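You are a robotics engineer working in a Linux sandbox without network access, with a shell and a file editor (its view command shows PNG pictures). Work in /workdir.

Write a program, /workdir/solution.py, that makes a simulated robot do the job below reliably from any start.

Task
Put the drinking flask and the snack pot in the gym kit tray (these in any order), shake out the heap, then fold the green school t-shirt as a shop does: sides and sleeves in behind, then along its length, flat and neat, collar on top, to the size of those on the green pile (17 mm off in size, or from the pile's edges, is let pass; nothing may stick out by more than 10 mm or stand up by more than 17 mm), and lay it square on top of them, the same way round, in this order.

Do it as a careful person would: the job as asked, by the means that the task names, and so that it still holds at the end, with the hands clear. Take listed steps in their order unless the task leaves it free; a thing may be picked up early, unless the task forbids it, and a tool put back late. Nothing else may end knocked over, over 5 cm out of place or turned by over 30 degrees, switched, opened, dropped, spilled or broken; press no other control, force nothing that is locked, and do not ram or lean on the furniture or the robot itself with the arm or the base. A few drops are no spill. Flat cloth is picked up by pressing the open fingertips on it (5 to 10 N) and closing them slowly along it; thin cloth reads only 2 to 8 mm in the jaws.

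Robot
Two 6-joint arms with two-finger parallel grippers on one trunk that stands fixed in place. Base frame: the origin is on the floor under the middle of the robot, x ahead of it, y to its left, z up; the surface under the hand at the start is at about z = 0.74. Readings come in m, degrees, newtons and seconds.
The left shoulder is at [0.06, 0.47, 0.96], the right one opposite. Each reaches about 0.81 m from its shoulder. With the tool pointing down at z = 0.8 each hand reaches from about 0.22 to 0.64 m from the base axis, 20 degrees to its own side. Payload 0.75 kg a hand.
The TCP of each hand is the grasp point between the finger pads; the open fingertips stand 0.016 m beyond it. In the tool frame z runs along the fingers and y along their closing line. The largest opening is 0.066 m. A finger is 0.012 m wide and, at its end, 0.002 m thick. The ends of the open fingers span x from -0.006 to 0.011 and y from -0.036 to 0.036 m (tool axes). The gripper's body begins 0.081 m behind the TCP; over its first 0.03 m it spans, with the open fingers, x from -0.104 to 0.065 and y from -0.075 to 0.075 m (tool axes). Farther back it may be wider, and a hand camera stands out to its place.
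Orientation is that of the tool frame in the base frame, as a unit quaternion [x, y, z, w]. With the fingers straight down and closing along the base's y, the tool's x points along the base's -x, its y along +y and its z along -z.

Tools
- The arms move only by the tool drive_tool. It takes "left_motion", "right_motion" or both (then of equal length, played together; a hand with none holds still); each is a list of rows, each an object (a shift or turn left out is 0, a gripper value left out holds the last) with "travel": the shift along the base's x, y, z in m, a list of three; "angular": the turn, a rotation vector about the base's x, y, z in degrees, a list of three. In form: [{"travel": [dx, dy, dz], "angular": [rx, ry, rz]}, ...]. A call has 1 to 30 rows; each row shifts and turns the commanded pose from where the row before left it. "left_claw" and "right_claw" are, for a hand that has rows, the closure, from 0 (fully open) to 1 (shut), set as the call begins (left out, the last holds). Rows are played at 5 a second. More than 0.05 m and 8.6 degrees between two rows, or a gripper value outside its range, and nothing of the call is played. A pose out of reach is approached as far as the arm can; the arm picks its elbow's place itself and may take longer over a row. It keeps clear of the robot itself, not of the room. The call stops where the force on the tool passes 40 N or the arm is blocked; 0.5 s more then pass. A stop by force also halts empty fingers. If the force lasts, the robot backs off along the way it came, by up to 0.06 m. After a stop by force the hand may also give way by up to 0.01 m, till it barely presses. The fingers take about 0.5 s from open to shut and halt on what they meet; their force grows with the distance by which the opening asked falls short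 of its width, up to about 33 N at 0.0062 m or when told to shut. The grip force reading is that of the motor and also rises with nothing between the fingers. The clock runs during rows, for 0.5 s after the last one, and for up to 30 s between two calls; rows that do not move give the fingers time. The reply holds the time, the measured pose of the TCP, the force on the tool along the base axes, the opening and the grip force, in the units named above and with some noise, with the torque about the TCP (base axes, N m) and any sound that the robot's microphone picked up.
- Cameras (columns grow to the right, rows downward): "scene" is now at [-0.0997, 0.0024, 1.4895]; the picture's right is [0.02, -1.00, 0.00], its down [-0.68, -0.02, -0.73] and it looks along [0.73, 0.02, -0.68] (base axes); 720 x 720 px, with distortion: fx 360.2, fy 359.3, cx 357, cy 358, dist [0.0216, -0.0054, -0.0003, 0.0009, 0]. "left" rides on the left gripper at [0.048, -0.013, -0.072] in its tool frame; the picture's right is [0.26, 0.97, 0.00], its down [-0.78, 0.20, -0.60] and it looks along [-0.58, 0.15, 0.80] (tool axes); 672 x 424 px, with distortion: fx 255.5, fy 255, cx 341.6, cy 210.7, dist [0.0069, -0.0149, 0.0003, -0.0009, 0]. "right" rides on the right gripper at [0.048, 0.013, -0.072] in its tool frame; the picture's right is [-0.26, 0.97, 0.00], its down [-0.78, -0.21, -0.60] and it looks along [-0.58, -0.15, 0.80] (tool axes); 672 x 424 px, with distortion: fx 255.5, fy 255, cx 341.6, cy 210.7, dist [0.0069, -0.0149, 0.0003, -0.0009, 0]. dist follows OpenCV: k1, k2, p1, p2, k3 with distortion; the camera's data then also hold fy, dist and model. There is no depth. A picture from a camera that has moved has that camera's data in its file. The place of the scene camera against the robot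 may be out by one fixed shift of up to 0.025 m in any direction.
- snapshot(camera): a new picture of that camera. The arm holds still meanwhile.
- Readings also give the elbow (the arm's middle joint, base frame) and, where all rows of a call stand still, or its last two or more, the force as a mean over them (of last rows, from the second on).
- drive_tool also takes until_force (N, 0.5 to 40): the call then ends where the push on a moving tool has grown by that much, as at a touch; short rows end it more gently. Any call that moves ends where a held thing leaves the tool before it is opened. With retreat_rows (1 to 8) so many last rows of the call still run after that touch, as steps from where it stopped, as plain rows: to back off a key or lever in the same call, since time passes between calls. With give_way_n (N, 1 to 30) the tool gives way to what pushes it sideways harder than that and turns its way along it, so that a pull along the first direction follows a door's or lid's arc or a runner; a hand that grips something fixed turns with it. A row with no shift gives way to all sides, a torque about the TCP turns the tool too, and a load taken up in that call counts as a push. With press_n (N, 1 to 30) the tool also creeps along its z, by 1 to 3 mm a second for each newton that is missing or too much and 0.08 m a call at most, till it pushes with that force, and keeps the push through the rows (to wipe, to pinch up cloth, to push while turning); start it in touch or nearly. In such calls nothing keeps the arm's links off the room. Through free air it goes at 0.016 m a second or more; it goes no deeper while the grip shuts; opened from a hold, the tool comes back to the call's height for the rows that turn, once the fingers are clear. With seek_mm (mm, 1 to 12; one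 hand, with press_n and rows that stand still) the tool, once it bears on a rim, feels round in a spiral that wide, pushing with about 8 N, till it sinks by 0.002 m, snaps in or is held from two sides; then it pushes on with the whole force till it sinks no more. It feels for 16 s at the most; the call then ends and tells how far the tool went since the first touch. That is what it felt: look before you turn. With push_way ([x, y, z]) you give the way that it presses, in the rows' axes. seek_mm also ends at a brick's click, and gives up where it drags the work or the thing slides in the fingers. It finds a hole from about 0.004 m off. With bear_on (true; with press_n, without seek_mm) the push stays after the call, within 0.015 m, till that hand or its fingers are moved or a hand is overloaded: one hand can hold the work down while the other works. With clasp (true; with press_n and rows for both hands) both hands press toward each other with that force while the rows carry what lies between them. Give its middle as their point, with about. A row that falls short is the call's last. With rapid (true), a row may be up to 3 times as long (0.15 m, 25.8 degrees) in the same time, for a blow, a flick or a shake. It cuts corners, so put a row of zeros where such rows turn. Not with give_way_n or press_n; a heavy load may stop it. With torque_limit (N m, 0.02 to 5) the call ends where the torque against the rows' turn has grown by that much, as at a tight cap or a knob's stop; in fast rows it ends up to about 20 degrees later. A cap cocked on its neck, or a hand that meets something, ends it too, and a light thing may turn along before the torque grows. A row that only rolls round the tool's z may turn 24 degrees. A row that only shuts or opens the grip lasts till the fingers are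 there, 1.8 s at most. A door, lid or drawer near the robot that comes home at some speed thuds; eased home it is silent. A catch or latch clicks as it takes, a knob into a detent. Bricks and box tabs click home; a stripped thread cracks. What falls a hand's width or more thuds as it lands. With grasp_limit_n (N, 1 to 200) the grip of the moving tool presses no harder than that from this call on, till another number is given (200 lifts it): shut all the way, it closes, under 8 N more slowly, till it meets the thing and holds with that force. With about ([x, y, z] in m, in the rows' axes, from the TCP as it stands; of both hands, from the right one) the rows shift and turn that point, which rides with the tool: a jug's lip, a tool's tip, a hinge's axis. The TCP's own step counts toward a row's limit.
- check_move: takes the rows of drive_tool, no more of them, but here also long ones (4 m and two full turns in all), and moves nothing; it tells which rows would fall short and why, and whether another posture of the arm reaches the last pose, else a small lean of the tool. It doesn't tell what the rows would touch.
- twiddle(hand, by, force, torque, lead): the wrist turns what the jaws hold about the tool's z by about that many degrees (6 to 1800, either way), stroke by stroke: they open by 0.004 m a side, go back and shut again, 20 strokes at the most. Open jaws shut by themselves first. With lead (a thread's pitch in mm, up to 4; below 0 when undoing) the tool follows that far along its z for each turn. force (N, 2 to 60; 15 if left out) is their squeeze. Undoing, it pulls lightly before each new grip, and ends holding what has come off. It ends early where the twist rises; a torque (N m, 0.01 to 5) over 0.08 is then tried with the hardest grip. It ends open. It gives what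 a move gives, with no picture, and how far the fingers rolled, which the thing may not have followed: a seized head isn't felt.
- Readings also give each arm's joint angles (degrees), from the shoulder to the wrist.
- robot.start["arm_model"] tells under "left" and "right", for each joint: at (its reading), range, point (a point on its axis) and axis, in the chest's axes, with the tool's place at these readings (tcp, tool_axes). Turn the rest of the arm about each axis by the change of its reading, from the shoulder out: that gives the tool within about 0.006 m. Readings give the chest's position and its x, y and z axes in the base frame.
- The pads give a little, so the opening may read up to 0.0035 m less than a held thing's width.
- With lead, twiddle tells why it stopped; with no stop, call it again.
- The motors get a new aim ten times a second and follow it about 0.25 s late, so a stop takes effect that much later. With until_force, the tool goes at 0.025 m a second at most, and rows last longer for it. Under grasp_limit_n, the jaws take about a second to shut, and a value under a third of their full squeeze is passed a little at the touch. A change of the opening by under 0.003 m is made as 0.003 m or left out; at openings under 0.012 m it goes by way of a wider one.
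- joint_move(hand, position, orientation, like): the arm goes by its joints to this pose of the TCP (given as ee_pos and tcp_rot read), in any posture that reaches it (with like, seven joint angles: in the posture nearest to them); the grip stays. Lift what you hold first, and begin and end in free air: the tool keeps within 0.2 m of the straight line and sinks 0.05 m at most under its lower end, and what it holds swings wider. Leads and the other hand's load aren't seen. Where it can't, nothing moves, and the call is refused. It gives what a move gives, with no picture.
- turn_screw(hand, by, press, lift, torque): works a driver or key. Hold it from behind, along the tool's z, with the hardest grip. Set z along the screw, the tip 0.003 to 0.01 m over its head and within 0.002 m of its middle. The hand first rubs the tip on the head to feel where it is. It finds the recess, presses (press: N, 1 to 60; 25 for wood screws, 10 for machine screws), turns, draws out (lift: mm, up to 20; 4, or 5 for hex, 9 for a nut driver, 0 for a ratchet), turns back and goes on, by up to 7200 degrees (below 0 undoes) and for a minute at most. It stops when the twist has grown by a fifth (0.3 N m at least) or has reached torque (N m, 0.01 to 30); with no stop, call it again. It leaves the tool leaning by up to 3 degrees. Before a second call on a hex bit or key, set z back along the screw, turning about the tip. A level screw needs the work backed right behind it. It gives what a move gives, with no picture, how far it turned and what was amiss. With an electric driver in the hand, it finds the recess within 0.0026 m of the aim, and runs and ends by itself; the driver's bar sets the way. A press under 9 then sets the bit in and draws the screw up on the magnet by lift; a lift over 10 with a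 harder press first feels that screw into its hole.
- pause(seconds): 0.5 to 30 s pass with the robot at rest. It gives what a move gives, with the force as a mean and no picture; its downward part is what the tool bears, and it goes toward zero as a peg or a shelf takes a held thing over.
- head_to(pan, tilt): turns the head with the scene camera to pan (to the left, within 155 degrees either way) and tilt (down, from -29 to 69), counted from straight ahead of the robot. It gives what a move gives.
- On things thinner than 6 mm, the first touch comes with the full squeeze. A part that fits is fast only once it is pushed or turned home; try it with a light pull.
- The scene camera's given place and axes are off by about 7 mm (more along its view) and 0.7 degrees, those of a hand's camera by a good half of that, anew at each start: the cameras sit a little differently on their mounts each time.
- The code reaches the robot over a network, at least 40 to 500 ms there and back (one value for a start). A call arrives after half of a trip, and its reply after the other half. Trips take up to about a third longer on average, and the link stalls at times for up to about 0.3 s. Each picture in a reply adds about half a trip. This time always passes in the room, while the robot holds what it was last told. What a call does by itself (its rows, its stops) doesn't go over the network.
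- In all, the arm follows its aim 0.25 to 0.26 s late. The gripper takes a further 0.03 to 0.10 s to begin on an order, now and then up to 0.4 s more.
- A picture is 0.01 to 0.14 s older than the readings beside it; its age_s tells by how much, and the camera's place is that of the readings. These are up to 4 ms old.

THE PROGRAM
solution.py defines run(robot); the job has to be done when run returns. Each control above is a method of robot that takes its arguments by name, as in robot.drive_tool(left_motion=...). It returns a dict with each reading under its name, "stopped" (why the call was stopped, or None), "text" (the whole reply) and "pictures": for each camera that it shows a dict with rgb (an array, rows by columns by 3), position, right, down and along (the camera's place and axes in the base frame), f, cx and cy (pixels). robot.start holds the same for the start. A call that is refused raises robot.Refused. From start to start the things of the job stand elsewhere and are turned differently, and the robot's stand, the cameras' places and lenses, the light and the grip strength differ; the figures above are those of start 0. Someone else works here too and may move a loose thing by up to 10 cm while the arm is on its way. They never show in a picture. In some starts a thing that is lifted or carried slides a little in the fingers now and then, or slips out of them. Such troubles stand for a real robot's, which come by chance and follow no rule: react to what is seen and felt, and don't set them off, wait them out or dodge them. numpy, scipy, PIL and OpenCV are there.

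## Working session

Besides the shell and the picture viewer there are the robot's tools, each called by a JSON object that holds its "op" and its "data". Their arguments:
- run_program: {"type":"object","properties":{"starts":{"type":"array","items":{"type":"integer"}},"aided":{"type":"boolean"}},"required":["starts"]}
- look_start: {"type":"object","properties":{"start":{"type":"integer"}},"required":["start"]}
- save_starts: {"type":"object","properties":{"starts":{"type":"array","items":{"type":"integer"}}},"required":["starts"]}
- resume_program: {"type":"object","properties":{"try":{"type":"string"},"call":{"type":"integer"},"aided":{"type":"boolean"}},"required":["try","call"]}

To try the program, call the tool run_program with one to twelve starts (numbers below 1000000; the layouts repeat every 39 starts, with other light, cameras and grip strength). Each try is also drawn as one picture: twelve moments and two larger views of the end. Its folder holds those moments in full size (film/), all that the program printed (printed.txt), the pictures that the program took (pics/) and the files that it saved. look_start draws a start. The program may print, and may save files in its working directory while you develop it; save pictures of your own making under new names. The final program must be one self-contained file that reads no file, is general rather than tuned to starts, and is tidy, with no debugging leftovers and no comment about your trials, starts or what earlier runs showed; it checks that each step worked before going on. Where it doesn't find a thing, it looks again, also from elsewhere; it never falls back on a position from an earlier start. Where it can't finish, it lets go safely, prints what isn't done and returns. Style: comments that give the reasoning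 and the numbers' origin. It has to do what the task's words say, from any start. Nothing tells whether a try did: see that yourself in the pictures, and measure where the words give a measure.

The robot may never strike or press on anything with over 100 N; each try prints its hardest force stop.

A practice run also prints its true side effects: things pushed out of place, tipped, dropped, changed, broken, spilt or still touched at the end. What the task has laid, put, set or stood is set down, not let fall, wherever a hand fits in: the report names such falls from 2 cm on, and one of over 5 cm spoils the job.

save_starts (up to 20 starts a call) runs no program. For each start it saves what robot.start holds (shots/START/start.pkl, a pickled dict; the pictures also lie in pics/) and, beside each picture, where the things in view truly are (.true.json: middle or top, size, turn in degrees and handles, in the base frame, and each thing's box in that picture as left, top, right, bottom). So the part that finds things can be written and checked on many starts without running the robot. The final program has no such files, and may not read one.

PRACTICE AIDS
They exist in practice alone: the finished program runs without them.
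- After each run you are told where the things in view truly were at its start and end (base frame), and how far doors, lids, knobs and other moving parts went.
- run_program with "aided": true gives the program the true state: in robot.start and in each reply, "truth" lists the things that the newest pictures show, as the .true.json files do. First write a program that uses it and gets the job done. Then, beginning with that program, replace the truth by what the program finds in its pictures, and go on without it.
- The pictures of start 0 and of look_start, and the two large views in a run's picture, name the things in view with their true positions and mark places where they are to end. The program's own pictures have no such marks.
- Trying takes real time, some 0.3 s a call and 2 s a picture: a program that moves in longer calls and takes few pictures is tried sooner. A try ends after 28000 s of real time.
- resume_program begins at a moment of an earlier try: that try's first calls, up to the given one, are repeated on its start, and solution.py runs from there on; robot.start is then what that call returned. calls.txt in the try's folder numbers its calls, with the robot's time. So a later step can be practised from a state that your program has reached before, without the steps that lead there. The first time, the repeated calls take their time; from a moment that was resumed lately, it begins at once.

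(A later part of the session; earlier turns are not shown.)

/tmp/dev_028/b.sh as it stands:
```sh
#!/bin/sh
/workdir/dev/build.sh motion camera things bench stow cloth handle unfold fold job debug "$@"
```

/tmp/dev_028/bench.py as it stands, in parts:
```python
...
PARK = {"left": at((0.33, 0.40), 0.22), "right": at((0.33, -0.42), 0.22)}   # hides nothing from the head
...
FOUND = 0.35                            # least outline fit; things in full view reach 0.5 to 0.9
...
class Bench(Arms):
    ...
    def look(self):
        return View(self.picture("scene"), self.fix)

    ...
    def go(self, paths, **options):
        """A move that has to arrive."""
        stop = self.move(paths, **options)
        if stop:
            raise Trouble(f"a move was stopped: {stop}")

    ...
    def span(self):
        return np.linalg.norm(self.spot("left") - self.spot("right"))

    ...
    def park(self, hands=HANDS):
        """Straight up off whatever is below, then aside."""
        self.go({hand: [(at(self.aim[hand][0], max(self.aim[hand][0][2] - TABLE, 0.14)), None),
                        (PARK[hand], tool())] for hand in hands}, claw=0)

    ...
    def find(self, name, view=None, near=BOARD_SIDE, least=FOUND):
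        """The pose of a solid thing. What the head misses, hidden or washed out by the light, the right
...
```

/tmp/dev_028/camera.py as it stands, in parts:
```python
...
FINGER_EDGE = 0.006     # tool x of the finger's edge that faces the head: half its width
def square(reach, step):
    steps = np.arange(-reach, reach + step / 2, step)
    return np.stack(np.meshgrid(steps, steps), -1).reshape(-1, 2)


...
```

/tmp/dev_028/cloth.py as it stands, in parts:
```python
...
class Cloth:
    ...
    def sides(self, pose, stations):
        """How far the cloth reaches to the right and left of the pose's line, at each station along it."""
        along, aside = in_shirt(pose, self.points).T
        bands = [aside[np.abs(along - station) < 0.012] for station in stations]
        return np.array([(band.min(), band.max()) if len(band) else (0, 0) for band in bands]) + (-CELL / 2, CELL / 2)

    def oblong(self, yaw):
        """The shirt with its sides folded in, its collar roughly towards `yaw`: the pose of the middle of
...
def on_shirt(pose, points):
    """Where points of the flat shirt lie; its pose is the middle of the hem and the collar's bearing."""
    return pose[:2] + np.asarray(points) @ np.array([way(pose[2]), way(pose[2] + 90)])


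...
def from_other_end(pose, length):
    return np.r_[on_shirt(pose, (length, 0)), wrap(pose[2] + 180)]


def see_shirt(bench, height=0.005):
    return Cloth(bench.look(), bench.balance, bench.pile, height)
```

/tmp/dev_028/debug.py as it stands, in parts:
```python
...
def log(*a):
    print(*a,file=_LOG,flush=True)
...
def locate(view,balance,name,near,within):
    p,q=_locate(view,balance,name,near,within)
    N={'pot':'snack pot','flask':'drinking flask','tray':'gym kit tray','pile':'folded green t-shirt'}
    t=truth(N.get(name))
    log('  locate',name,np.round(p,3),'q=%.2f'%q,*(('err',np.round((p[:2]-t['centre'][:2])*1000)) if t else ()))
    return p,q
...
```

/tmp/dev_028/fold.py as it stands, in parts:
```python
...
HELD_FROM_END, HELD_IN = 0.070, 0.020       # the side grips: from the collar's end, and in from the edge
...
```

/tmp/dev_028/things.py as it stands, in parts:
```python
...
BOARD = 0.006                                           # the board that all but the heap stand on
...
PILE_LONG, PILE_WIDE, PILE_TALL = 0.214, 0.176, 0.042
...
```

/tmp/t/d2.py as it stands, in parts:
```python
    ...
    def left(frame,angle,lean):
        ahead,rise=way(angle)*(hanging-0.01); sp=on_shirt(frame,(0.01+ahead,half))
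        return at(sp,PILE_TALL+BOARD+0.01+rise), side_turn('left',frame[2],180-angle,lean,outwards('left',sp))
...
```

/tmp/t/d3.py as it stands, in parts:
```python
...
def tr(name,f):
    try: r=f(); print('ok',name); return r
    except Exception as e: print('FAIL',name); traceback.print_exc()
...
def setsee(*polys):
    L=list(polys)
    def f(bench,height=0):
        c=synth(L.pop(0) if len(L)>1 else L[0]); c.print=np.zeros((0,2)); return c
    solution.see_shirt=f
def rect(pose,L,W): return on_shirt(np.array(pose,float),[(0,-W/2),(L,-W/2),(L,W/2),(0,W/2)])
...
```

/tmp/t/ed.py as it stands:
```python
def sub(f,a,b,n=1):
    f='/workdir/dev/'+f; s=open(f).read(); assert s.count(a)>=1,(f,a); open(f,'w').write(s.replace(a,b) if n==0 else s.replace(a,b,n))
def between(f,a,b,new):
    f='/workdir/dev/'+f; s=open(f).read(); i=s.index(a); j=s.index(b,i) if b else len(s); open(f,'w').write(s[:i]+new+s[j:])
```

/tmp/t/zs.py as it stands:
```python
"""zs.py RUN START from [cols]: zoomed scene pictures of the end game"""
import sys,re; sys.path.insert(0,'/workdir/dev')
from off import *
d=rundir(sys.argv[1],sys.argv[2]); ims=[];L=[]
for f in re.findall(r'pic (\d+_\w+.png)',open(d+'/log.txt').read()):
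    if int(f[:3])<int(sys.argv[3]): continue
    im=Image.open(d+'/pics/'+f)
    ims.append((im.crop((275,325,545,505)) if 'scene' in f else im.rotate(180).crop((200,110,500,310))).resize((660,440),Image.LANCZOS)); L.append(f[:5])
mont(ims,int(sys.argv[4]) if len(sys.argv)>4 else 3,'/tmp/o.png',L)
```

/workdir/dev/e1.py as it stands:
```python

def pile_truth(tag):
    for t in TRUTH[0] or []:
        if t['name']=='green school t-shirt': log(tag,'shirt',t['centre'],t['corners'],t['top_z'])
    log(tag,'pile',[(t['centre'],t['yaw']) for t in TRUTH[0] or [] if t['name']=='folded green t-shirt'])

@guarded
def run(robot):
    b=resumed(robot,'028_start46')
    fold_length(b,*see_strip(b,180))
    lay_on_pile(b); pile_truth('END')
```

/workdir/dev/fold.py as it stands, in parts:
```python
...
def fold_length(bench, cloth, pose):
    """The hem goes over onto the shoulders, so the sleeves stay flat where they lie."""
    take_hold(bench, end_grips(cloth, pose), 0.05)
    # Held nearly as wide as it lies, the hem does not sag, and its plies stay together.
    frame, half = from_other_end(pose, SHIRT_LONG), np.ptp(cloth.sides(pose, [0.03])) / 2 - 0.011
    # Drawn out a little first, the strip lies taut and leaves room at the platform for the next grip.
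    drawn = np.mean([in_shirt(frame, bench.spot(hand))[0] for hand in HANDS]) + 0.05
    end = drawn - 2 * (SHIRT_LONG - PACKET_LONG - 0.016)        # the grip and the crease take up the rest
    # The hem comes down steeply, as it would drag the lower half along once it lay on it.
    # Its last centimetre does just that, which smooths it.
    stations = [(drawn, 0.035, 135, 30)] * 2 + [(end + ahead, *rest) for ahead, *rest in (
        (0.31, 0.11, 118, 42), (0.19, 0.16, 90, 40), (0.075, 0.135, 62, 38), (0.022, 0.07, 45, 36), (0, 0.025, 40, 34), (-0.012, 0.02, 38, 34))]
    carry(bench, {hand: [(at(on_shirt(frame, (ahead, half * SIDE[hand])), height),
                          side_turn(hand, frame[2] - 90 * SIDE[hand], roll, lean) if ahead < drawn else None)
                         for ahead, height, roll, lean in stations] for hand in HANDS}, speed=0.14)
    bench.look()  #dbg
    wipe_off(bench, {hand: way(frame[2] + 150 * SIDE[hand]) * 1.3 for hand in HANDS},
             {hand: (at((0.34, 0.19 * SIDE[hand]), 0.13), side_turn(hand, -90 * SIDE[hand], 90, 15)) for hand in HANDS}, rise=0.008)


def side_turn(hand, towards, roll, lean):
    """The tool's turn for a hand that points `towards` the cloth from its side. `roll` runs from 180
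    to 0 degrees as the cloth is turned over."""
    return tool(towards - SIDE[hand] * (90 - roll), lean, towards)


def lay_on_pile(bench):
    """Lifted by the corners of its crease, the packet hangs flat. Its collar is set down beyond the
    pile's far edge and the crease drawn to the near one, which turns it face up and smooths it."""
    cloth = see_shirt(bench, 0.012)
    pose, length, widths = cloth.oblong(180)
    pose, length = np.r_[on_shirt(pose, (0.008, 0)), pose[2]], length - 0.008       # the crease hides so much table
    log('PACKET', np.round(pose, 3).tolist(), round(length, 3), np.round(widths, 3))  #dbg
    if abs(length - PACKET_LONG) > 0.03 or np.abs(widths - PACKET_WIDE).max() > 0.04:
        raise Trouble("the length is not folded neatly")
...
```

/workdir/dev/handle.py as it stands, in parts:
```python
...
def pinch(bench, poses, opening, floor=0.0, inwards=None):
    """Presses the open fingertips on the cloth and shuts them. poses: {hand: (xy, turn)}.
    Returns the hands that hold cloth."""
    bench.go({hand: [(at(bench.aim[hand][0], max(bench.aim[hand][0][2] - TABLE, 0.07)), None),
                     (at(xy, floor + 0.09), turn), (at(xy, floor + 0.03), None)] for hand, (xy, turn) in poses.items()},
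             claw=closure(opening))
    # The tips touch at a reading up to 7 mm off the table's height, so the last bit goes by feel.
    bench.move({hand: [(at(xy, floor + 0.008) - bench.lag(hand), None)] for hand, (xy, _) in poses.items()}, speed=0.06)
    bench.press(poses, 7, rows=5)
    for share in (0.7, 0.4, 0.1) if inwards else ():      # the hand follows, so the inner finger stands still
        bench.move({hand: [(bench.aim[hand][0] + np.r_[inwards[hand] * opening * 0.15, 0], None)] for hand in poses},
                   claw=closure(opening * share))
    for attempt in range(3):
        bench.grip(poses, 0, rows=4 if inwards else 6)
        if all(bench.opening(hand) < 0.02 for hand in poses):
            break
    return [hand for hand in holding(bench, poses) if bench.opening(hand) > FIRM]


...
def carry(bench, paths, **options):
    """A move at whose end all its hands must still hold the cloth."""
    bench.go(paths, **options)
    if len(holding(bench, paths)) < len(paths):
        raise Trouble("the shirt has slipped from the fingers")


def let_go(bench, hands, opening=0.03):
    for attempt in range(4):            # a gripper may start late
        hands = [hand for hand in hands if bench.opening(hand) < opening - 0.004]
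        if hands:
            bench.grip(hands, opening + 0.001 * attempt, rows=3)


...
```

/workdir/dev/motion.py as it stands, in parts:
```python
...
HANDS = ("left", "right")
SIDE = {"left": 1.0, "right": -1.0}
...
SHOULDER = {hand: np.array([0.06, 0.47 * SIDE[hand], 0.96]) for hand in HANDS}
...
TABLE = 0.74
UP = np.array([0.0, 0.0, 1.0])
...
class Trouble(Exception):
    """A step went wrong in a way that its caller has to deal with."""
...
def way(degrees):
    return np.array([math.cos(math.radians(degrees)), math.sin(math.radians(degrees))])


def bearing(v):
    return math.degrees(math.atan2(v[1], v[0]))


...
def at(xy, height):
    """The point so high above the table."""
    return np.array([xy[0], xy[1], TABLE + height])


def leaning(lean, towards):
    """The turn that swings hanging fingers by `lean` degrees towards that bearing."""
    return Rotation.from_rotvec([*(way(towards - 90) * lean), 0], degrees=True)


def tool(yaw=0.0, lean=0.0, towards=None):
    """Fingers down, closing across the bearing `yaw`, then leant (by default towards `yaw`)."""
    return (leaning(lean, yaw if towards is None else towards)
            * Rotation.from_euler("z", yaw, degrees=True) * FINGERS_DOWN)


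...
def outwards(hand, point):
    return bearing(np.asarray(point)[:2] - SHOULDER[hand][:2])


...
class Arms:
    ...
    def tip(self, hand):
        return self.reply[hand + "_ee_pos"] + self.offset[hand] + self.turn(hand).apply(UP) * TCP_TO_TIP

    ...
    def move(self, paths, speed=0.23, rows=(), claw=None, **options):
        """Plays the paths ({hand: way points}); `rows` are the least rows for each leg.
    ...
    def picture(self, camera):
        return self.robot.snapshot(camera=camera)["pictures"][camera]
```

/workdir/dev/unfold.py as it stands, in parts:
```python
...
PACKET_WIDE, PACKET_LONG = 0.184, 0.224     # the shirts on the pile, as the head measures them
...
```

View /tmp/o.png

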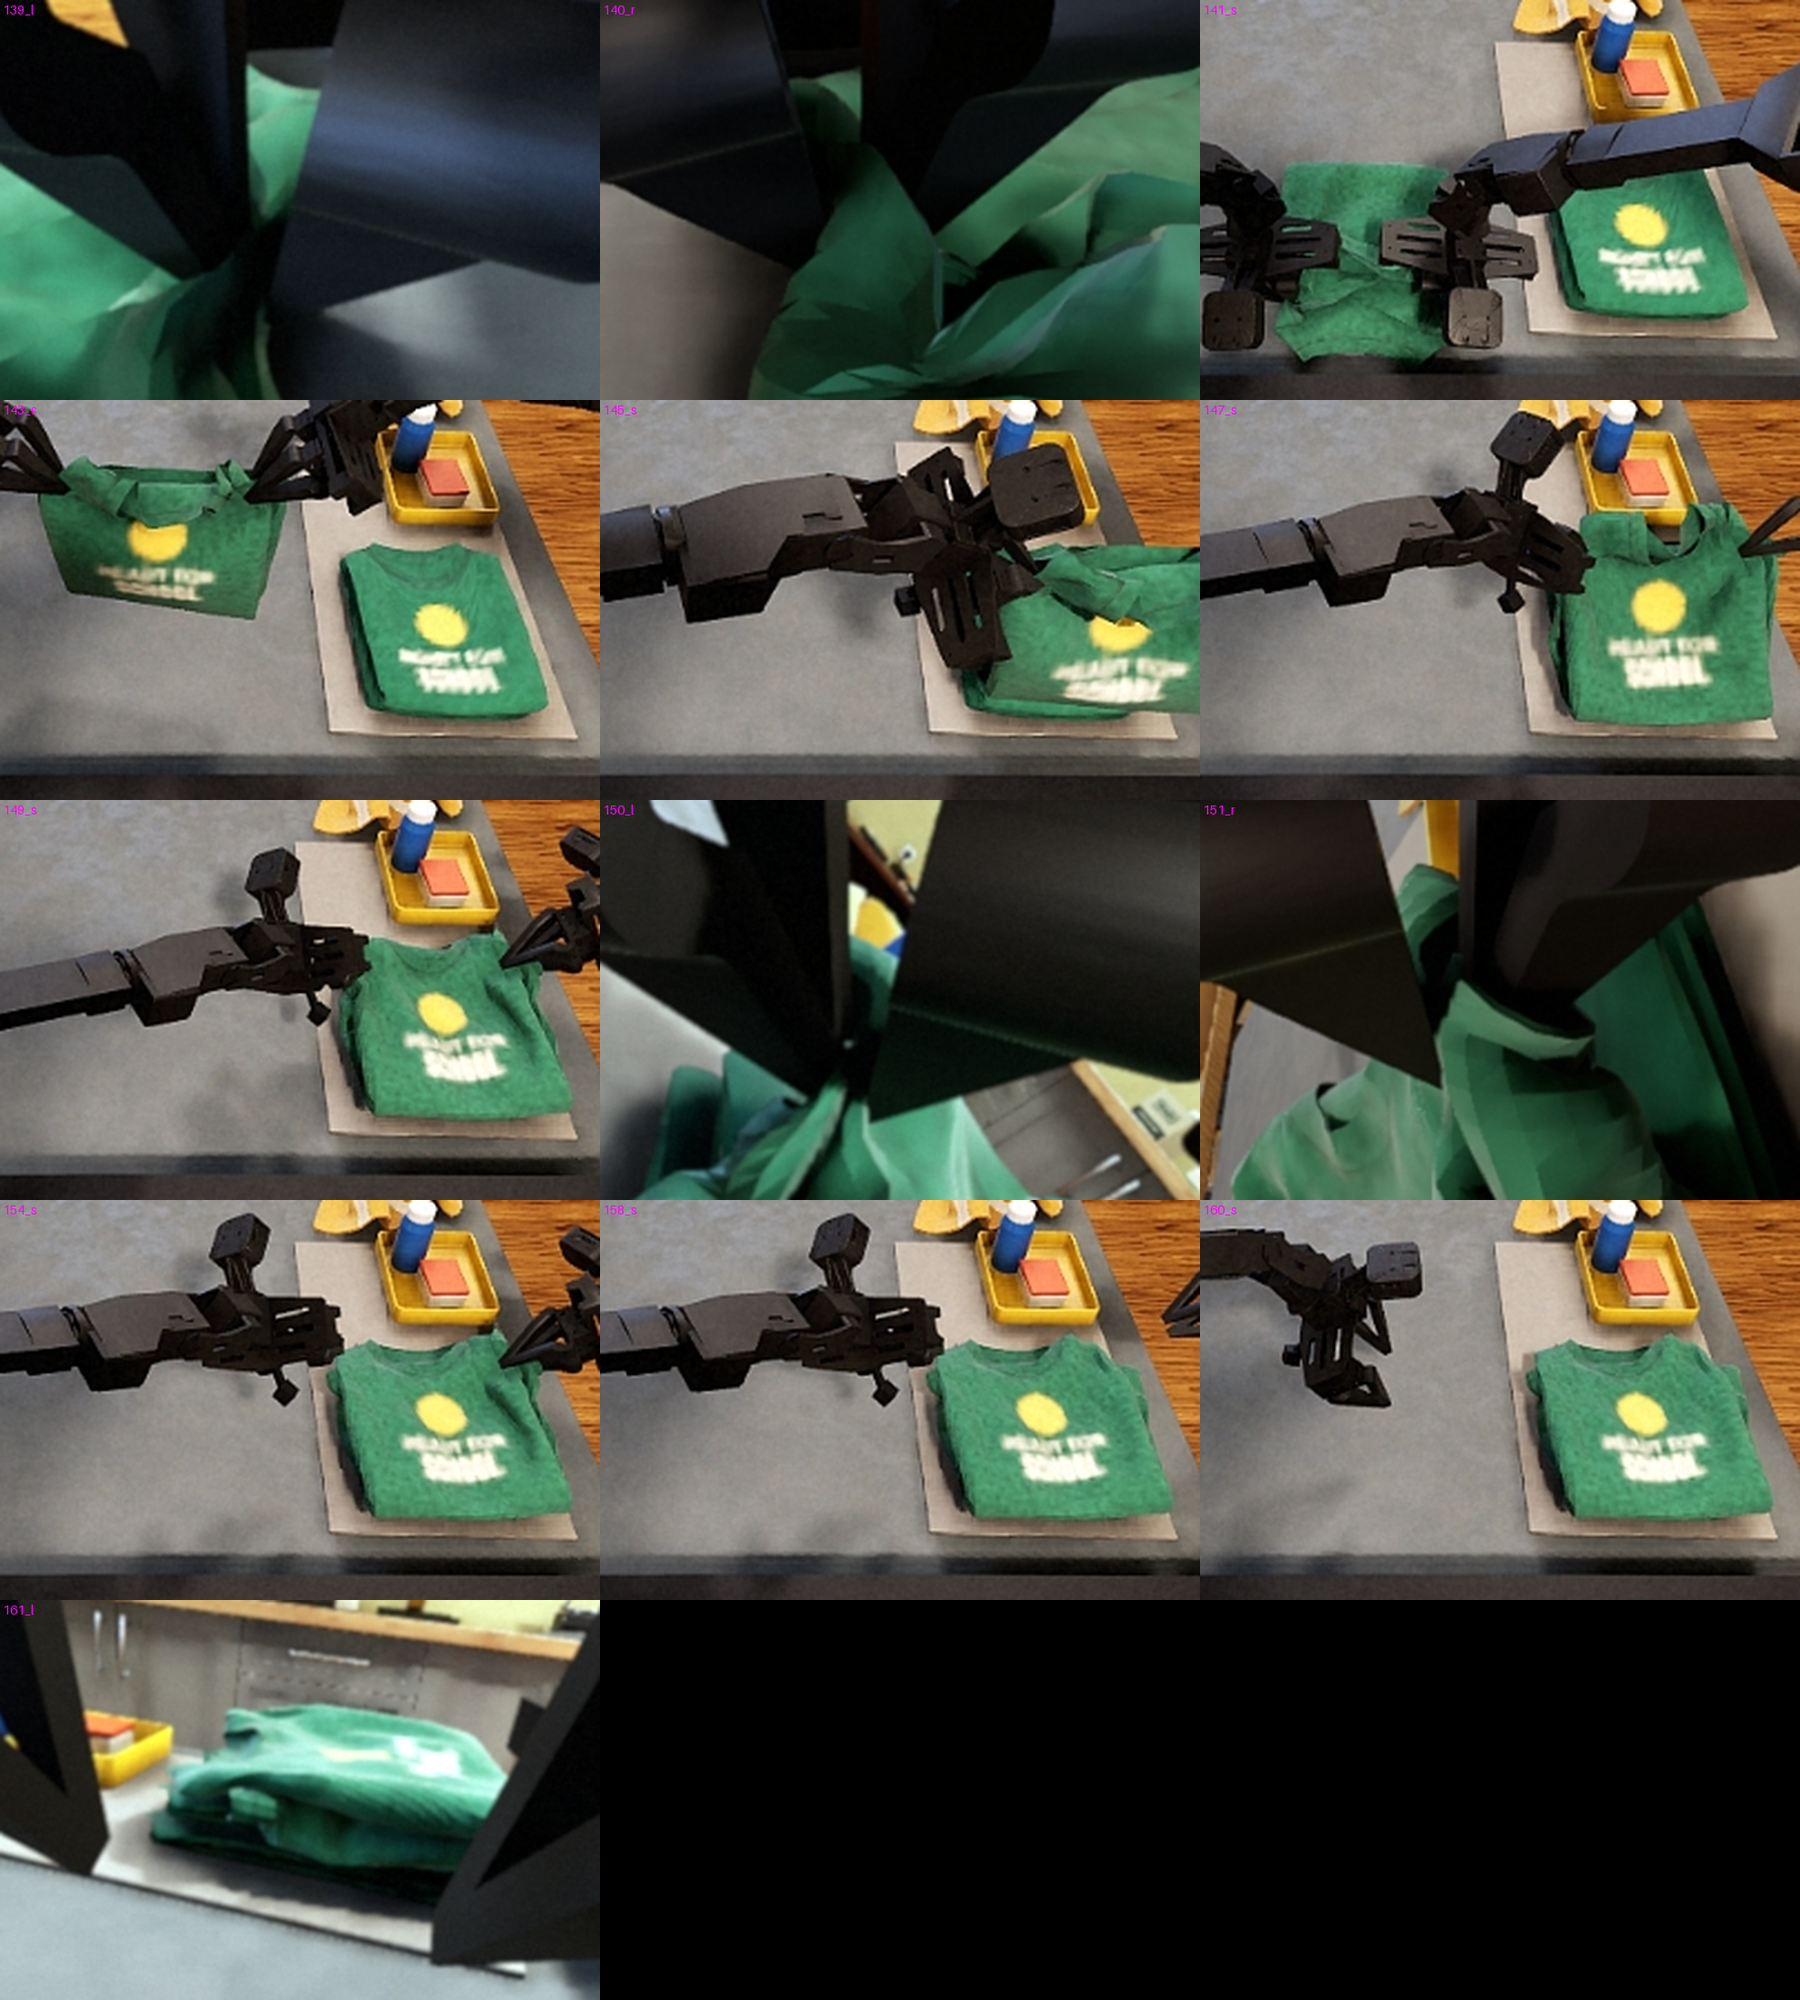

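```bash
cd /workdir/dev; python3 - <<'EOF'
exec(open('/tmp/t/ed.py').read())
between('fold.py','def lay_on_pile(',None,'''HELD_FROM_END, HELD_HALF = 0.052, 0.063     # the side grips: from the collar's end and from the middle line
LAY_REACH = 0.755       # from the left shoulder, with the fingers just over the pile


def push_pile(bench, aside):
    """The right hand's open fingertips push the pile so far to the left. Two points, low down, keep it square."""
    push = way(bench.pile[2] + 90) * np.sign(aside)
    turn = tool(bench.pile[2] + 90, 25, bearing(push))      # leant, the fingers keep off the shirt on top
    touch = at(bench.pile[:2] - push * (PACKET_WIDE / 2 + FINGER_EDGE), BOARD + 0.012)
    along, push = turn.apply(UP), np.r_[push, 0]
    start, end = touch - push * 0.025, touch + push * abs(aside)
    bench.go({"right": [(at(bench.aim["right"][0], max(bench.aim["right"][0][2] - TABLE, 0.16)), None),
                        (start - along * 0.15, turn), (start - along * 0.03, None)]}, claw=0)
    lag = bench.lag("right")
    bench.go({"right": [(start - lag, None), (end - lag, None), (None, None)]}, speed=0.06)
    log('PUSHED', np.round(bench.tip("right") - end, 3))  #dbg
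    bench.go({"right": [(end - lag - push * 0.02, None), (end - push * 0.02 - along * 0.15, None), (PARK["right"] + (0, -0.1, 0), tool(40))]})
    bench.pile = bench.pile + push * abs(aside)


def draw_pile_near(bench):
    """The left arm is too short for the pile's far end, so the pile comes up to 9 cm to meet it.
    Returns how far it has come."""
    home = bench.pile = bench.find("pile", near=(bench.pile, 0.13))
    for attempt in range(3):
        ahead, aside = on_shirt(bench.pile, (PACKET_LONG / 2 - HELD_FROM_END + 0.01, HELD_HALF)) - SHOULDER["left"][:2]
        short = -aside - math.sqrt(LAY_REACH ** 2 - ahead ** 2)
        if short < 0:
            return bench.pile[1] - home[1]
        push_pile(bench, short + 0.012)
        bench.pile = bench.find("pile", near=(bench.pile, 0.13))
    raise Trouble("the pile does not slide")


def take_packet(bench):
    """The hands take the face-down packet by its sides, where they get both hem and shoulders."""
    cloth = see_shirt(bench, 0.012)
    pose, length, widths = cloth.oblong(180)
    pose, length = from_other_end(pose, length), length - 0.008     # the crease's roll hides so much table
    log('PACKET', np.round(pose, 3), round(length, 3), np.round(widths, 3))  #dbg
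    if abs(length - PACKET_LONG) > 0.03 or np.abs(widths - PACKET_WIDE).max() > 0.035:
        raise Trouble("the length is not folded neatly")
    opening, middle = 0.054, cloth.sides(pose, [HELD_FROM_END]).mean()
    inwards = {hand: pose[2] - 90 * SIDE[hand] for hand in HANDS}
    poses = {hand: (on_shirt(pose, (HELD_FROM_END, middle + (HELD_HALF + opening / 2) * SIDE[hand])),
                    side_turn(hand, inwards[hand], 0, 12)) for hand in HANDS}
    if len(pinch(bench, poses, opening, 0.008, inwards)) < 2:
        raise Trouble("the fingers get no hold of the folded shirt")
    bench.look()  #dbg
    return pose, length


def lay_on_pile(bench):
    """Lifted by its open end, the packet hangs with its flaps locked in. Its crease is set on the
    pile's near edge and the collar laid down away from the robot, which turns it face up."""
    pose, length = take_packet(bench)
    hanging, half, top = length - HELD_FROM_END, bench.span() / 2 + 0.003, BOARD + PILE_TALL
    start = np.r_[(bench.spot("left") + bench.spot("right")) / 2, pose[2]]

    def follow(frame, stations, speed, lags=dict.fromkeys(HANDS, 0)):
        paths = {hand: [] for hand in HANDS}
        for hand in HANDS:
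            for ahead, height, roll, lean in stations:
                spot = on_shirt(frame, (ahead, half * SIDE[hand]))
                # Nearly at its full length over the pile, the left arm must point the way it reaches.
                towards = outwards(hand, spot) if hand == "left" and frame is not start else frame[2] - 90 * SIDE[hand]
                paths[hand].append((at(spot, height) - lags[hand], side_turn(hand, towards, roll, lean)))
        carry(bench, paths, speed=speed)

    over = top + hanging + 0.045
    follow(start, [(0, 0.025, 5, 25), (0.015, 0.07, 30, 38), (0.07, 0.14, 70, 45), (0.07, over, 95, 50)], 0.13)
    seen, fit = locate(bench.look(), bench.balance, "pile", bench.pile, 0.13)
    if fit > FOUND and np.linalg.norm(seen[:2] - bench.pile[:2]) > 0.012:
        bench.pile = seen
    crease = np.r_[on_shirt(bench.pile, (0.008 - length / 2, 0)), bench.pile[2]]

    def arc(angle):
        ahead, rise = way(angle) * (hanging - 0.01 - 0.012 * min(angle / 45, 1))
        return 0.01 + ahead, top + 0.01 + rise, min(195 - angle, 180), 55

    log('END', 'pile', np.round(bench.pile, 3), 'half', round(half, 3))  #dbg
    follow(crease, [(0.01, over, 100, 55)] + [arc(angle) for angle in (90, 65, 42, 22)], 0.12)
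    follow(crease, [arc(6)], 0.06, {hand: bench.lag(hand) for hand in HANDS})
    bench.look()  #dbg
    let_go(bench, HANDS, 0.028)
    backs = {hand: bench.aim[hand][0] - bench.turn(hand).apply(UP) * (0.07, 0.07, 0.04) for hand in HANDS}
    bench.go({hand: [(back, None), (back + UP * 0.06, None)] for hand, back in backs.items()}, speed=0.12)
    bench.go({"left": [(at((0.38, 0.06), 0.13), tool(-90, 35))], "right": [(PARK["right"] + (0, -0.1, 0), tool(0))]}, claw=0)
    bench.look(); bench.picture("left")  #dbg
''')
sub('fold.py','side_turn(hand, -90 * SIDE[hand], 90, 15))','side_turn(hand, -90 * SIDE[hand], 0, 15))')
sub('handle.py','''        bench.move({hand: [(bench.aim[hand][0] + np.r_[inwards[hand] * opening * 0.15, 0], None)] for hand in poses},
''','''        bench.move({hand: [(bench.aim[hand][0] + np.r_[way(inwards[hand]), -0.2] * opening * 0.16,
                            leaning(1.3, inwards[hand]) * bench.wish[hand])] for hand in poses},
''')
between('e1.py','    lay_on_pile(b); pile_truth',None,'''    b.park(); come=draw_pile_near(b); pile_truth('NEAR')
    lay_on_pile(b); pile_truth('LAID')
    b.park(['left']); push_pile(b,-come); b.look(); pile_truth('END')
''')
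EOF
./b.sh e1; cat > /tmp/t/d5.py <<'EOF'
exec(open('/tmp/t/d3.py').read().split("heap=")[0])
for pile in ([0.38,-0.295,2.0],[0.367,-0.332,-5],[0.392,-0.33,6]):
    b.pile=np.array(pile); b.park(); setsee(rect((0.232,0,0),0.224,0.186)); solution.locate=lambda *a:(b.pile,0.9)
    c=tr('near',lambda:draw_pile_near(b)); print(c); tr('pile',lambda:lay_on_pile(b)); tr('back',lambda:push_pile(b,-c))
EOF
cd /workdir; python3 /tmp/t/d5.py 2>&1 | cut -c1-190| tail -30; tail -28 /tmp/t/dry.log | cut -c1-150
```

```text
ok near
0.0637385327134157
ok pile
ok back
ok near
0.10583768410820388
ok pile
ok back
ok near
0.09807874427034985
ok pile
ok back
[   0|127.2] push_pile    R [ 0.392 -0.329  0.758] e=[0 0 6] l=25 F=[0 0 0] w=66.0 
PUSHED [0. 0. 0.]
[   0|130.6] push_pile    R [ 0.33  -0.52   0.966] e=[0 0 6] l=0 F=[0 0 0] w=66.0 
  pic ?
PACKET [0.232 0.    0.   ] 0.217 [0.186 0.186 0.186 0.186 0.186 0.186 0.186]
[   0|136.4] pinch        L [0.284 0.09  0.784] e=[0 0 6] l=12 F=[0 0 1] w=54.0 R [ 0.284 -0.09   0.784] e=[0 0 6] l=12 F=[0 0 0] w=54.0 
[   0|137.8] pinch        L [0.284 0.09  0.756] e=[0 0 6] l=12 F=[0 0 1] w=54.0 R [ 0.284 -0.09   0.756] e=[0 0 6] l=12 F=[0 0 0] w=54.0 
[   0|139.6] press        L [0.284 0.09  0.756] e=[0 0 6] l=12 F=[0 0 1] w=54.0 R [ 0.284 -0.09   0.756] e=[0 0 6] l=12 F=[0 0 0] w=54.0 
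[   0|140.6] pinch        L [0.284 0.081 0.754] e=[0 0 6] l=13 F=[0 0 1] w=37.8 R [ 0.284 -0.081  0.754] e=[0 0 6] l=13 F=[0 0 0] w=37.8 
[   0|141.6] pinch        L [0.284 0.073 0.753] e=[0 0 6] l=15 F=[0 0 1] w=21.6 R [ 0.284 -0.073  0.753] e=[0 0 6] l=15 F=[0 0 0] w=21.6 
[   0|142.6] pinch        L [0.284 0.064 0.751] e=[0 0 6] l=16 F=[0 0 1] w=5.4 R [ 0.284 -0.064  0.751] e=[0 0 6] l=16 F=[0 0 0] w=5.4 
[   0|144.2] grip         L [0.284 0.064 0.751] e=[0 0 6] l=16 F=[0 0 1] w=3.0 R [ 0.284 -0.064  0.751] e=[0 0 6] l=16 F=[0 0 0] w=3.0 
  pic ?
[   0|148.2] lay_on_pile  L [0.354 0.067 1.004] e=[0 0 6] l=50 F=[0 0 1] w=3.0 R [ 0.354 -0.067  1.004] e=[0 0 6] l=50 F=[0 0 0] w=3.0 
  pic ?
END pile [ 0.382 -0.232  6.   ] half 0.067
[   0|153.8] lay_on_pile  L [ 0.422 -0.16   0.86 ] e=[0 0 6] l=54 F=[0 0 1] w=3.0 R [ 0.436 -0.294  0.86 ] e=[0 0 6] l=55 F=[0 0 0] w=3.0 
[   0|155.4] lay_on_pile  L [ 0.436 -0.159  0.814] e=[0 0 6] l=52 F=[0 0 1] w=3.0 R [ 0.45  -0.292  0.814] e=[0 0 6] l=55 F=[0 0 0] w=3.0 
  pic ?
[   0|156.8] grip         L [ 0.436 -0.159  0.813] e=[0 0 6] l=52 F=[0 0 1] w=28.0 R [ 0.45  -0.292  0.813] e=[0 0 6] l=55 F=[0 0 0] w=28.0 
[   0|158.8] lay_on_pile  L [ 0.408 -0.111  0.898] e=[0 0 6] l=51 F=[0 0 1] w=28.0 R [ 0.456 -0.349  0.896] e=[0 0 6] l=55 F=[0 0 0] w=28.0 
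[   0|162.8] lay_on_pile  L [0.38  0.06  0.876] e=[0 0 6] l=35 F=[0 0 1] w=66.0 R [ 0.33  -0.52   0.966] e=[0 0 6] l=0 F=[0 0 0] w=66.0 
  pic ?
  pic ?
[   0|167.0] push_pile    R [ 0.368 -0.097  0.791] e=[0 0 6] l=25 F=[0 0 0] w=66.0 
[   0|170.8] push_pile    R [ 0.382 -0.232  0.758] e=[0 0 6] l=25 F=[0 0 0] w=66.0 
PUSHED [0. 0. 0.]
[   0|174.4] push_pile    R [ 0.33  -0.52   0.966] e=[0 0 6] l=0 F=[0 0 0] w=66.0 
```

{"op": "resume_program", "data": {"try": "028_start46", "call": 101, "aided": true}}

```text
start 46: the program ran to its end; ended at 209 s after 16 calls; force stops 0; side effects: gym pile was pushed out of place; picture: runs/036_start46/film.png
truly, at the start (base frame, m): drinking flask middle [0.66, -0.222, 0.797], turned -91.0 degrees; gym tray top [0.615, -0.348, 0.75], turned -91.0 degrees; snack pot middle [0.572, -0.22, 0.762], turned -91.0 degrees; green school t-shirt middle [0.46, 0.163, 0.774], its own corners (two of the hem, then the upper outer ends) [[0.467, 0.207, 0.741], [0.487, 0.157, 0.742], [0.469, 0.047, 0.741], [0.402, 0.203, 0.741]], the middle of its top edge [0.459, 0.133, 0.796], 18% lying open; folded green t-shirt middle [0.378, -0.295, 0.777], turned -90.0 degrees; folded green t-shirt middle [0.388, -0.293, 0.756], turned -93.0 degrees; pile board middle [0.478, -0.293, 0.743], turned -91.0 degrees; gym kit tray middle [0.615, -0.348, 0.761], turned -91.0 degrees
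truly, at the end (base frame, m): drinking flask middle [0.649, -0.321, 0.801], turned -91.0 degrees; gym tray top [0.614, -0.348, 0.75], turned -91.0 degrees; snack pot middle [0.596, -0.353, 0.766], turned -88.0 degrees; green school t-shirt middle [0.361, 0.007, 0.752], its own corners (two of the hem, then the upper outer ends) [[0.254, 0.065, 0.749], [0.251, -0.059, 0.75], [0.342, 0.055, 0.751], [0.338, -0.037, 0.754]], the middle of its top edge [0.252, 0.015, 0.742], 29% lying open; folded green t-shirt middle [0.376, -0.236, 0.777], turned -85.0 degrees; pile board middle [0.478, -0.293, 0.743], turned -91.0 degrees; folded green t-shirt middle [0.39, -0.231, 0.756], turned -86.0 degrees; gym kit tray middle [0.614, -0.348, 0.761], turned -91.0 degrees
ERR Trouble('no smooth way for the wrist')
```

```bash
cd /workdir; cut -c1-200 runs/036_start46/log.txt | tail -42
```

```text
  locate pile [ 0.371 -0.285 -0.064] q=0.62 err [-7. 11.]
[ 115|202.5] push_pile    R [ 0.367 -0.422  0.789] e=[-4 -1  4] l=26 F=[ 2 -1  4] w=66.0
[ 122|205.3] push_pile    R [ 0.367 -0.333  0.753] e=[-7 -3 -1] l=26 F=[-4 -3  5] w=66.0
PUSHED [-0.003 -0.003 -0.005]
[ 127|208.3] push_pile    R [ 0.327 -0.516  0.953] e=[-3  4 -7] l=2 F=[ 1  1 -5] w=66.0
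  pic 144_scene.png [[0.254, 0.065, 0.749], [0.251, -0.059, 0.75], [0.342, 0.055, 0.751], [0.338, -0.037, 0.754]] [0.252, 0.015, 0.742] open 0.29 top 0.777
  locate pile [ 0.371 -0.228  5.242] q=0.70 err [-5.  8.]
NEAR shirt [0.361, 0.007, 0.752] [[0.253, -0.09, 0.748], [0.449, -0.092, 0.758], [0.461, 0.097, 0.754], [0.266, 0.104, 0.744]] 0.777
NEAR pile [([0.376, -0.236, 0.777], -85.0), ([0.39, -0.231, 0.756], -86.0)]
  pic 145_scene.png [[0.254, 0.065, 0.749], [0.251, -0.059, 0.75], [0.342, 0.055, 0.751], [0.338, -0.037, 0.754]] [0.252, 0.015, 0.742] open 0.29 top 0.777
PACKET [ 0.234  0.011 -0.735] 0.221 [0.204 0.208 0.208 0.208 0.21  0.208 0.202]
Traceback (most recent call last):
  File "solution.py", line 1378, in run
    try: f(robot)
         ~^^^^^^^
  File "solution.py", line 1411, in run
    lay_on_pile(b); pile_truth('LAID')
    ~~~~~~~~~~~^^^
  File "solution.py", line 1267, in lay_on_pile
    pose, length = take_packet(bench)
                   ~~~~~~~~~~~^^^^^^^
  File "solution.py", line 1258, in take_packet
    if len(pinch(bench, poses, opening, 0.008, inwards)) < 2:
           ~~~~~^^^^^^^^^^^^^^^^^^^^^^^^^^^^^^^^^^^^^^^
  File "solution.py", line 852, in pinch
    bench.go({hand: [(at(bench.aim[hand][0], max(bench.aim[hand][0][2] - TABLE, 0.07)), None),
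    ~~~~~~~~^^^^^^^^^^^^^^^^^^^^^^^^^^^^^^^^^^^^^^^^^^^^^^^^^^^^^^^^^^^^^^^^^^^^^^^^^^^^^^^^^^
  File "solution.py", line 434, in go
    stop = self.move(paths, **options)
  File "solution.py", line 1351, in _lmove
    stop=_move(s,paths,*a,**k); r=s.reply
  File "solution.py", line 174, in move
    poses, wish = self.plan(paths, speed, rows, options.get("rapid", False))
                  ~~~~~~~~~^^^^^^^^^^^^^^^^^^^^^^^^^^^^^^^^^^^^^^^^^^^^^^^^^
  File "solution.py", line 155, in plan
    raise Trouble("no smooth way for the wrist")
<run_path>.Trouble: no smooth way for the wrist
```

```bash
cd /workdir/dev; python3 - <<'EOF'
exec(open('/tmp/t/ed.py').read())
sub('fold.py','''    if len(pinch(bench, poses, opening, 0.008, inwards)) < 2:''','''    bench.go({hand: [(at((0.32, 0.2 * SIDE[hand]), 0.15), side_turn(hand, inwards[hand], 60, 12))] for hand in HANDS})
    if len(pinch(bench, poses, opening, 0.008, inwards)) < 2:''')
sub('fold.py','''150 * SIDE[hand]) * 1.3 for hand in HANDS},
             {hand: (at((0.34, 0.19 * SIDE[hand]), 0.13), side_turn(hand, -90 * SIDE[hand], 0, 15)) for hand in HANDS}, rise=0.008)''',
'''160 * SIDE[hand]) * 1.3 for hand in HANDS},
             {hand: (PARK[hand], tool(-40 * SIDE[hand])) for hand in HANDS}, rise=0.008)''')
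sub('e1.py','    b.park(); come','    come')
EOF
./b.sh e1; sed -i 's/rect((0.232,0,0)/rect((0.232,0,-pile[2])/' /tmp/t/d5.py; cd /workdir; python3 /tmp/t/d5.py 2>&1 | cut -c1-190| tail -30;  python3 /tmp/t/d3.py 2>&1 | grep -c FAIL;  python3 /tmp/t/d3.py 2>&1 | grep FAIL
```

```text
ok near
0.0637385327134157
ok pile
ok back
ok near
0.10583768410820388
ok pile
ok back
ok near
0.09807874427034985
ok pile
ok back
10
FAIL turn
FAIL turn
FAIL turn
FAIL turn
FAIL pile
FAIL pile
FAIL pile
FAIL pile
FAIL pile
FAIL pile
```

{"op": "resume_program", "data": {"try": "028_start46", "call": 101, "aided": true}}

```text
start 46: the program ran to its end; ended at 249 s after 39 calls; force stops 1, the hardest at 40 N; side effects: gym pile was pushed out of place; picture: runs/037_start46/film.png
truly, at the start (base frame, m): drinking flask middle [0.66, -0.222, 0.797], turned -91.0 degrees; gym tray top [0.615, -0.348, 0.75], turned -91.0 degrees; snack pot middle [0.572, -0.22, 0.762], turned -91.0 degrees; green school t-shirt middle [0.46, 0.163, 0.774], its own corners (two of the hem, then the upper outer ends) [[0.467, 0.207, 0.741], [0.487, 0.157, 0.742], [0.469, 0.047, 0.741], [0.402, 0.203, 0.741]], the middle of its top edge [0.459, 0.133, 0.796], 18% lying open; folded green t-shirt middle [0.378, -0.295, 0.777], turned -90.0 degrees; folded green t-shirt middle [0.388, -0.293, 0.756], turned -93.0 degrees; pile board middle [0.478, -0.293, 0.743], turned -91.0 degrees; gym kit tray middle [0.615, -0.348, 0.761], turned -91.0 degrees
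truly, at the end (base frame, m): drinking flask middle [0.649, -0.321, 0.801], turned -91.0 degrees; gym tray top [0.614, -0.348, 0.75], turned -91.0 degrees; snack pot middle [0.596, -0.353, 0.766], turned -88.0 degrees; green school t-shirt middle [0.352, -0.272, 0.806], its own corners (two of the hem, then the upper outer ends) [[0.46, -0.215, 0.799], [0.482, -0.319, 0.799], [0.373, -0.248, 0.804], [0.36, -0.318, 0.802]], the middle of its top edge [0.385, -0.222, 0.828], 26% lying open; folded green t-shirt middle [0.387, -0.284, 0.777], turned -86.0 degrees; pile board middle [0.478, -0.293, 0.743], turned -91.0 degrees; folded green t-shirt middle [0.39, -0.233, 0.756], turned -87.0 degrees; gym kit tray middle [0.614, -0.348, 0.761], turned -91.0 degrees
```

```bash
cd /workdir; cut -c1-220 runs/037_start46/log.txt | tail -44; python3 /tmp/t/zs.py 037 46 139
```

```text
[ 115|194.4] wipe_off     L [0.33  0.398 0.96 ] e=[ 0 -2  0] l=2 F=[-6  2 -3] w=15.6 R [ 0.324 -0.419  0.956] e=[-6  1 -4] l=1 F=[-6  0 -2] w=15.6
  pic 139_scene.png [[0.252, 0.066, 0.748], [0.247, -0.058, 0.75], [0.34, 0.055, 0.751], [0.334, -0.037, 0.755]] [0.25, 0.018, 0.742] open 0.29 top 0.779
  locate pile [ 0.371 -0.284 -1.067] q=0.63 err [-7. 12.]
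[ 121|197.8] push_pile    R [ 0.368 -0.42   0.788] e=[0 0 3] l=26 F=[ 2 -1  4] w=65.6
[ 127|200.6] push_pile    R [ 0.364 -0.332  0.755] e=[-6 -3 -1] l=26 F=[-4 -3  5] w=65.6
PUSHED [-0.006 -0.003 -0.003]
[ 134|203.6] push_pile    R [ 0.327 -0.519  0.951] e=[-3  1 -9] l=2 F=[ 1  1 -6] w=65.6
  pic 143_scene.png [[0.252, 0.066, 0.748], [0.247, -0.058, 0.75], [0.34, 0.055, 0.751], [0.334, -0.037, 0.755]] [0.25, 0.018, 0.742] open 0.29 top 0.779
  locate pile [ 0.371 -0.226  4.363] q=0.70 err [-6.  9.]
NEAR shirt [0.359, 0.007, 0.752] [[0.249, -0.089, 0.75], [0.444, -0.095, 0.755], [0.46, 0.095, 0.754], [0.266, 0.107, 0.744]] 0.779
NEAR pile [([0.377, -0.235, 0.777], -86.0), ([0.39, -0.23, 0.756], -86.0)]
  pic 144_scene.png [[0.252, 0.066, 0.748], [0.247, -0.058, 0.75], [0.34, 0.055, 0.751], [0.334, -0.037, 0.755]] [0.25, 0.018, 0.742] open 0.29 top 0.779
PACKET [ 0.231  0.011 -1.195] 0.224 [0.204 0.206 0.206 0.208 0.206 0.204 0.202]
[ 146|206.6] take_packet  L [0.319 0.205 0.891] e=[-1  5  1] l=11 F=[-6  5  1] w=15.6 R [ 0.315 -0.206  0.888] e=[-5 -6 -2] l=12 F=[-5 -4  0] w=65.6
[ 152|209.6] pinch        L [0.286 0.104 0.782] e=[2 4 4] l=10 F=[ 1 -1  3] w=53.7 R [ 0.278 -0.082  0.78 ] e=[-3 -2  2] l=11 F=[0 1 4] w=53.4
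[ 161|210.8] pinch        L [0.283 0.102 0.755] e=[0 6 4] l=10 F=[-2  4  4] w=53.7 R [ 0.279 -0.084  0.752] e=[-5 -6 -2] l=11 F=[-6 -7  4] w=53.4
[ 192|212.3] press        L [0.284 0.102 0.744] e=[ 1  5 -7] l=10 F=[-5  9 16] w=54.1 R [ 0.279 -0.082  0.745] e=[-4 -4 -9] l=11 F=[ -7 -12  20] w=54.4
[ 220|213.4] pinch        L [0.285 0.101 0.745] e=[0 0 0] l=11 F=[ 1 -3  1] w=51.0 R [ 0.282 -0.078  0.744] e=[0 0 0] l=12 F=[0 2 4] w=37.7 stopped in row 1 (left hand): the force on the tool passed its limit at 40 N (th
[ 242|214.3] pinch        L [0.284 0.096 0.745] e=[-1  3  2] l=12 F=[-3  5  6] w=20.4 R [ 0.283 -0.071  0.747] e=[ 1 -2  4] l=13 F=[-4 -6  7] w=19.0
[ 272|215.6] pinch        L [0.286 0.086 0.745] e=[2 2 4] l=13 F=[-4  6 10] w=7.8 R [ 0.285 -0.06   0.747] e=[2 0 6] l=15 F=[-4 -7 11] w=5.4
[ 307|216.9] grip         L [0.287 0.086 0.745] e=[2 2 4] l=13 F=[-3  6  8] w=7.5 R [ 0.285 -0.06   0.747] e=[2 1 6] l=15 F=[-3 -5 10] w=5.4
  pic 154_scene.png [[0.255, 0.064, 0.747], [0.253, -0.058, 0.745], [0.341, 0.053, 0.751], [0.336, -0.036, 0.755]] [0.254, 0.018, 0.742] open 0.27 top 0.78
[ 386|220.8] lay_on_pile  L [0.357 0.085 0.99 ] e=[  0  -2 -16] l=48 F=[ 1 -2 -6] w=7.1 R [ 0.353 -0.06   0.992] e=[ -1   5 -14] l=48 F=[ 2  2 -5] w=4.8
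  pic 156_scene.png [[0.358, 0.051, 1.005], [0.33, -0.033, 1.0], [0.349, 0.063, 0.917], [0.326, 0.0, 0.881]] [0.335, 0.089, 0.94] open 0.17 top 1.019
  locate pile [ 0.371 -0.226  4.349] q=0.70 err [-6.  9.]
END pile [ 0.371 -0.226  4.363] half 0.076
[ 505|226.8] lay_on_pile  L [ 0.413 -0.144  0.847] e=[-3  3 -9] l=50 F=[-7 14  4] w=7.1 R [ 0.425 -0.295  0.857] e=[-2  3  1] l=54 F=[-7 -1  3] w=4.8
[ 537|228.2] lay_on_pile  L [ 0.429 -0.146  0.816] e=[-5  2 -9] l=49 F=[-9 13  4] w=7.1 R [ 0.44  -0.294  0.817] e=[-5  5  3] l=54 F=[-7  0  4] w=4.8
  pic 159_scene.png [[0.45, -0.16, 0.822], [0.46, -0.266, 0.828], [0.366, -0.189, 0.802], [0.347, -0.257, 0.804]] [0.379, -0.174, 0.834] open 0.25 top 0.852
[ 564|229.5] grip         L [ 0.433 -0.146  0.814] e=[-1  2 -9] l=50 F=[-9 15  4] w=27.9 R [ 0.442 -0.295  0.816] e=[-2  5  3] l=54 F=[-5 -1  4] w=27.5
[ 592|231.3] lay_on_pile  L [ 0.408 -0.102  0.887] e=[  1   0 -22] l=49 F=[  5 -10  -5] w=27.9 R [ 0.447 -0.352  0.89 ] e=[-4  3 -6] l=55 F=[ 1  1 -7] w=27.5
[ 601|234.8] lay_on_pile  L [0.381 0.059 0.858] e=[  1  -1 -12] l=34 F=[ 8 -9 -6] w=66.0 R [ 0.332 -0.517  0.96 ] e=[2 3 0] l=2 F=[ 7 -3  0] w=65.6
  pic 163_scene.png [[0.452, -0.163, 0.799], [0.465, -0.269, 0.799], [0.363, -0.189, 0.804], [0.344, -0.258, 0.803]] [0.376, -0.163, 0.827] open 0.26 top 0.848
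  pic 164_left.png
LAID shirt [0.34, -0.211, 0.806] [[0.301, -0.121, 0.801], [0.253, -0.301, 0.796], [0.464, -0.312, 0.796], [0.443, -0.133, 0.79]] 0.848
LAID pile [([0.377, -0.235, 0.777], -86.0), ([0.39, -0.23, 0.756], -86.0)]
[ 613|238.3] park         L [0.327 0.396 0.954] e=[-3 -4 -6] l=2 F=[ 1 -1 -6] w=66.0
[ 621|242.4] push_pile    R [ 0.36  -0.093  0.774] e=[ -1  -3 -11] l=28 F=[11 16 -7] w=65.6
[ 658|245.0] push_pile    R [ 0.367 -0.182  0.764] e=[-3  2 -5] l=27 F=[ 8 10 -3] w=65.6
PUSHED [-0.001  0.004  0.006]
[ 685|248.7] push_pile    R [ 0.333 -0.517  0.959] e=[ 3  3 -1] l=2 F=[6 0 0] w=65.6
  pic 170_scene.png [[0.46, -0.215, 0.799], [0.482, -0.319, 0.799], [0.373, -0.248, 0.804], [0.36, -0.318, 0.802]] [0.385, -0.222, 0.828] open 0.26 top 0.848
END shirt [0.352, -0.272, 0.806] [[0.305, -0.184, 0.797], [0.269, -0.365, 0.807], [0.485, -0.362, 0.795], [0.45, -0.185, 0.792]] 0.848
END pile [([0.387, -0.284, 0.777], -86.0), ([0.39, -0.233, 0.756], -87.0)]
```

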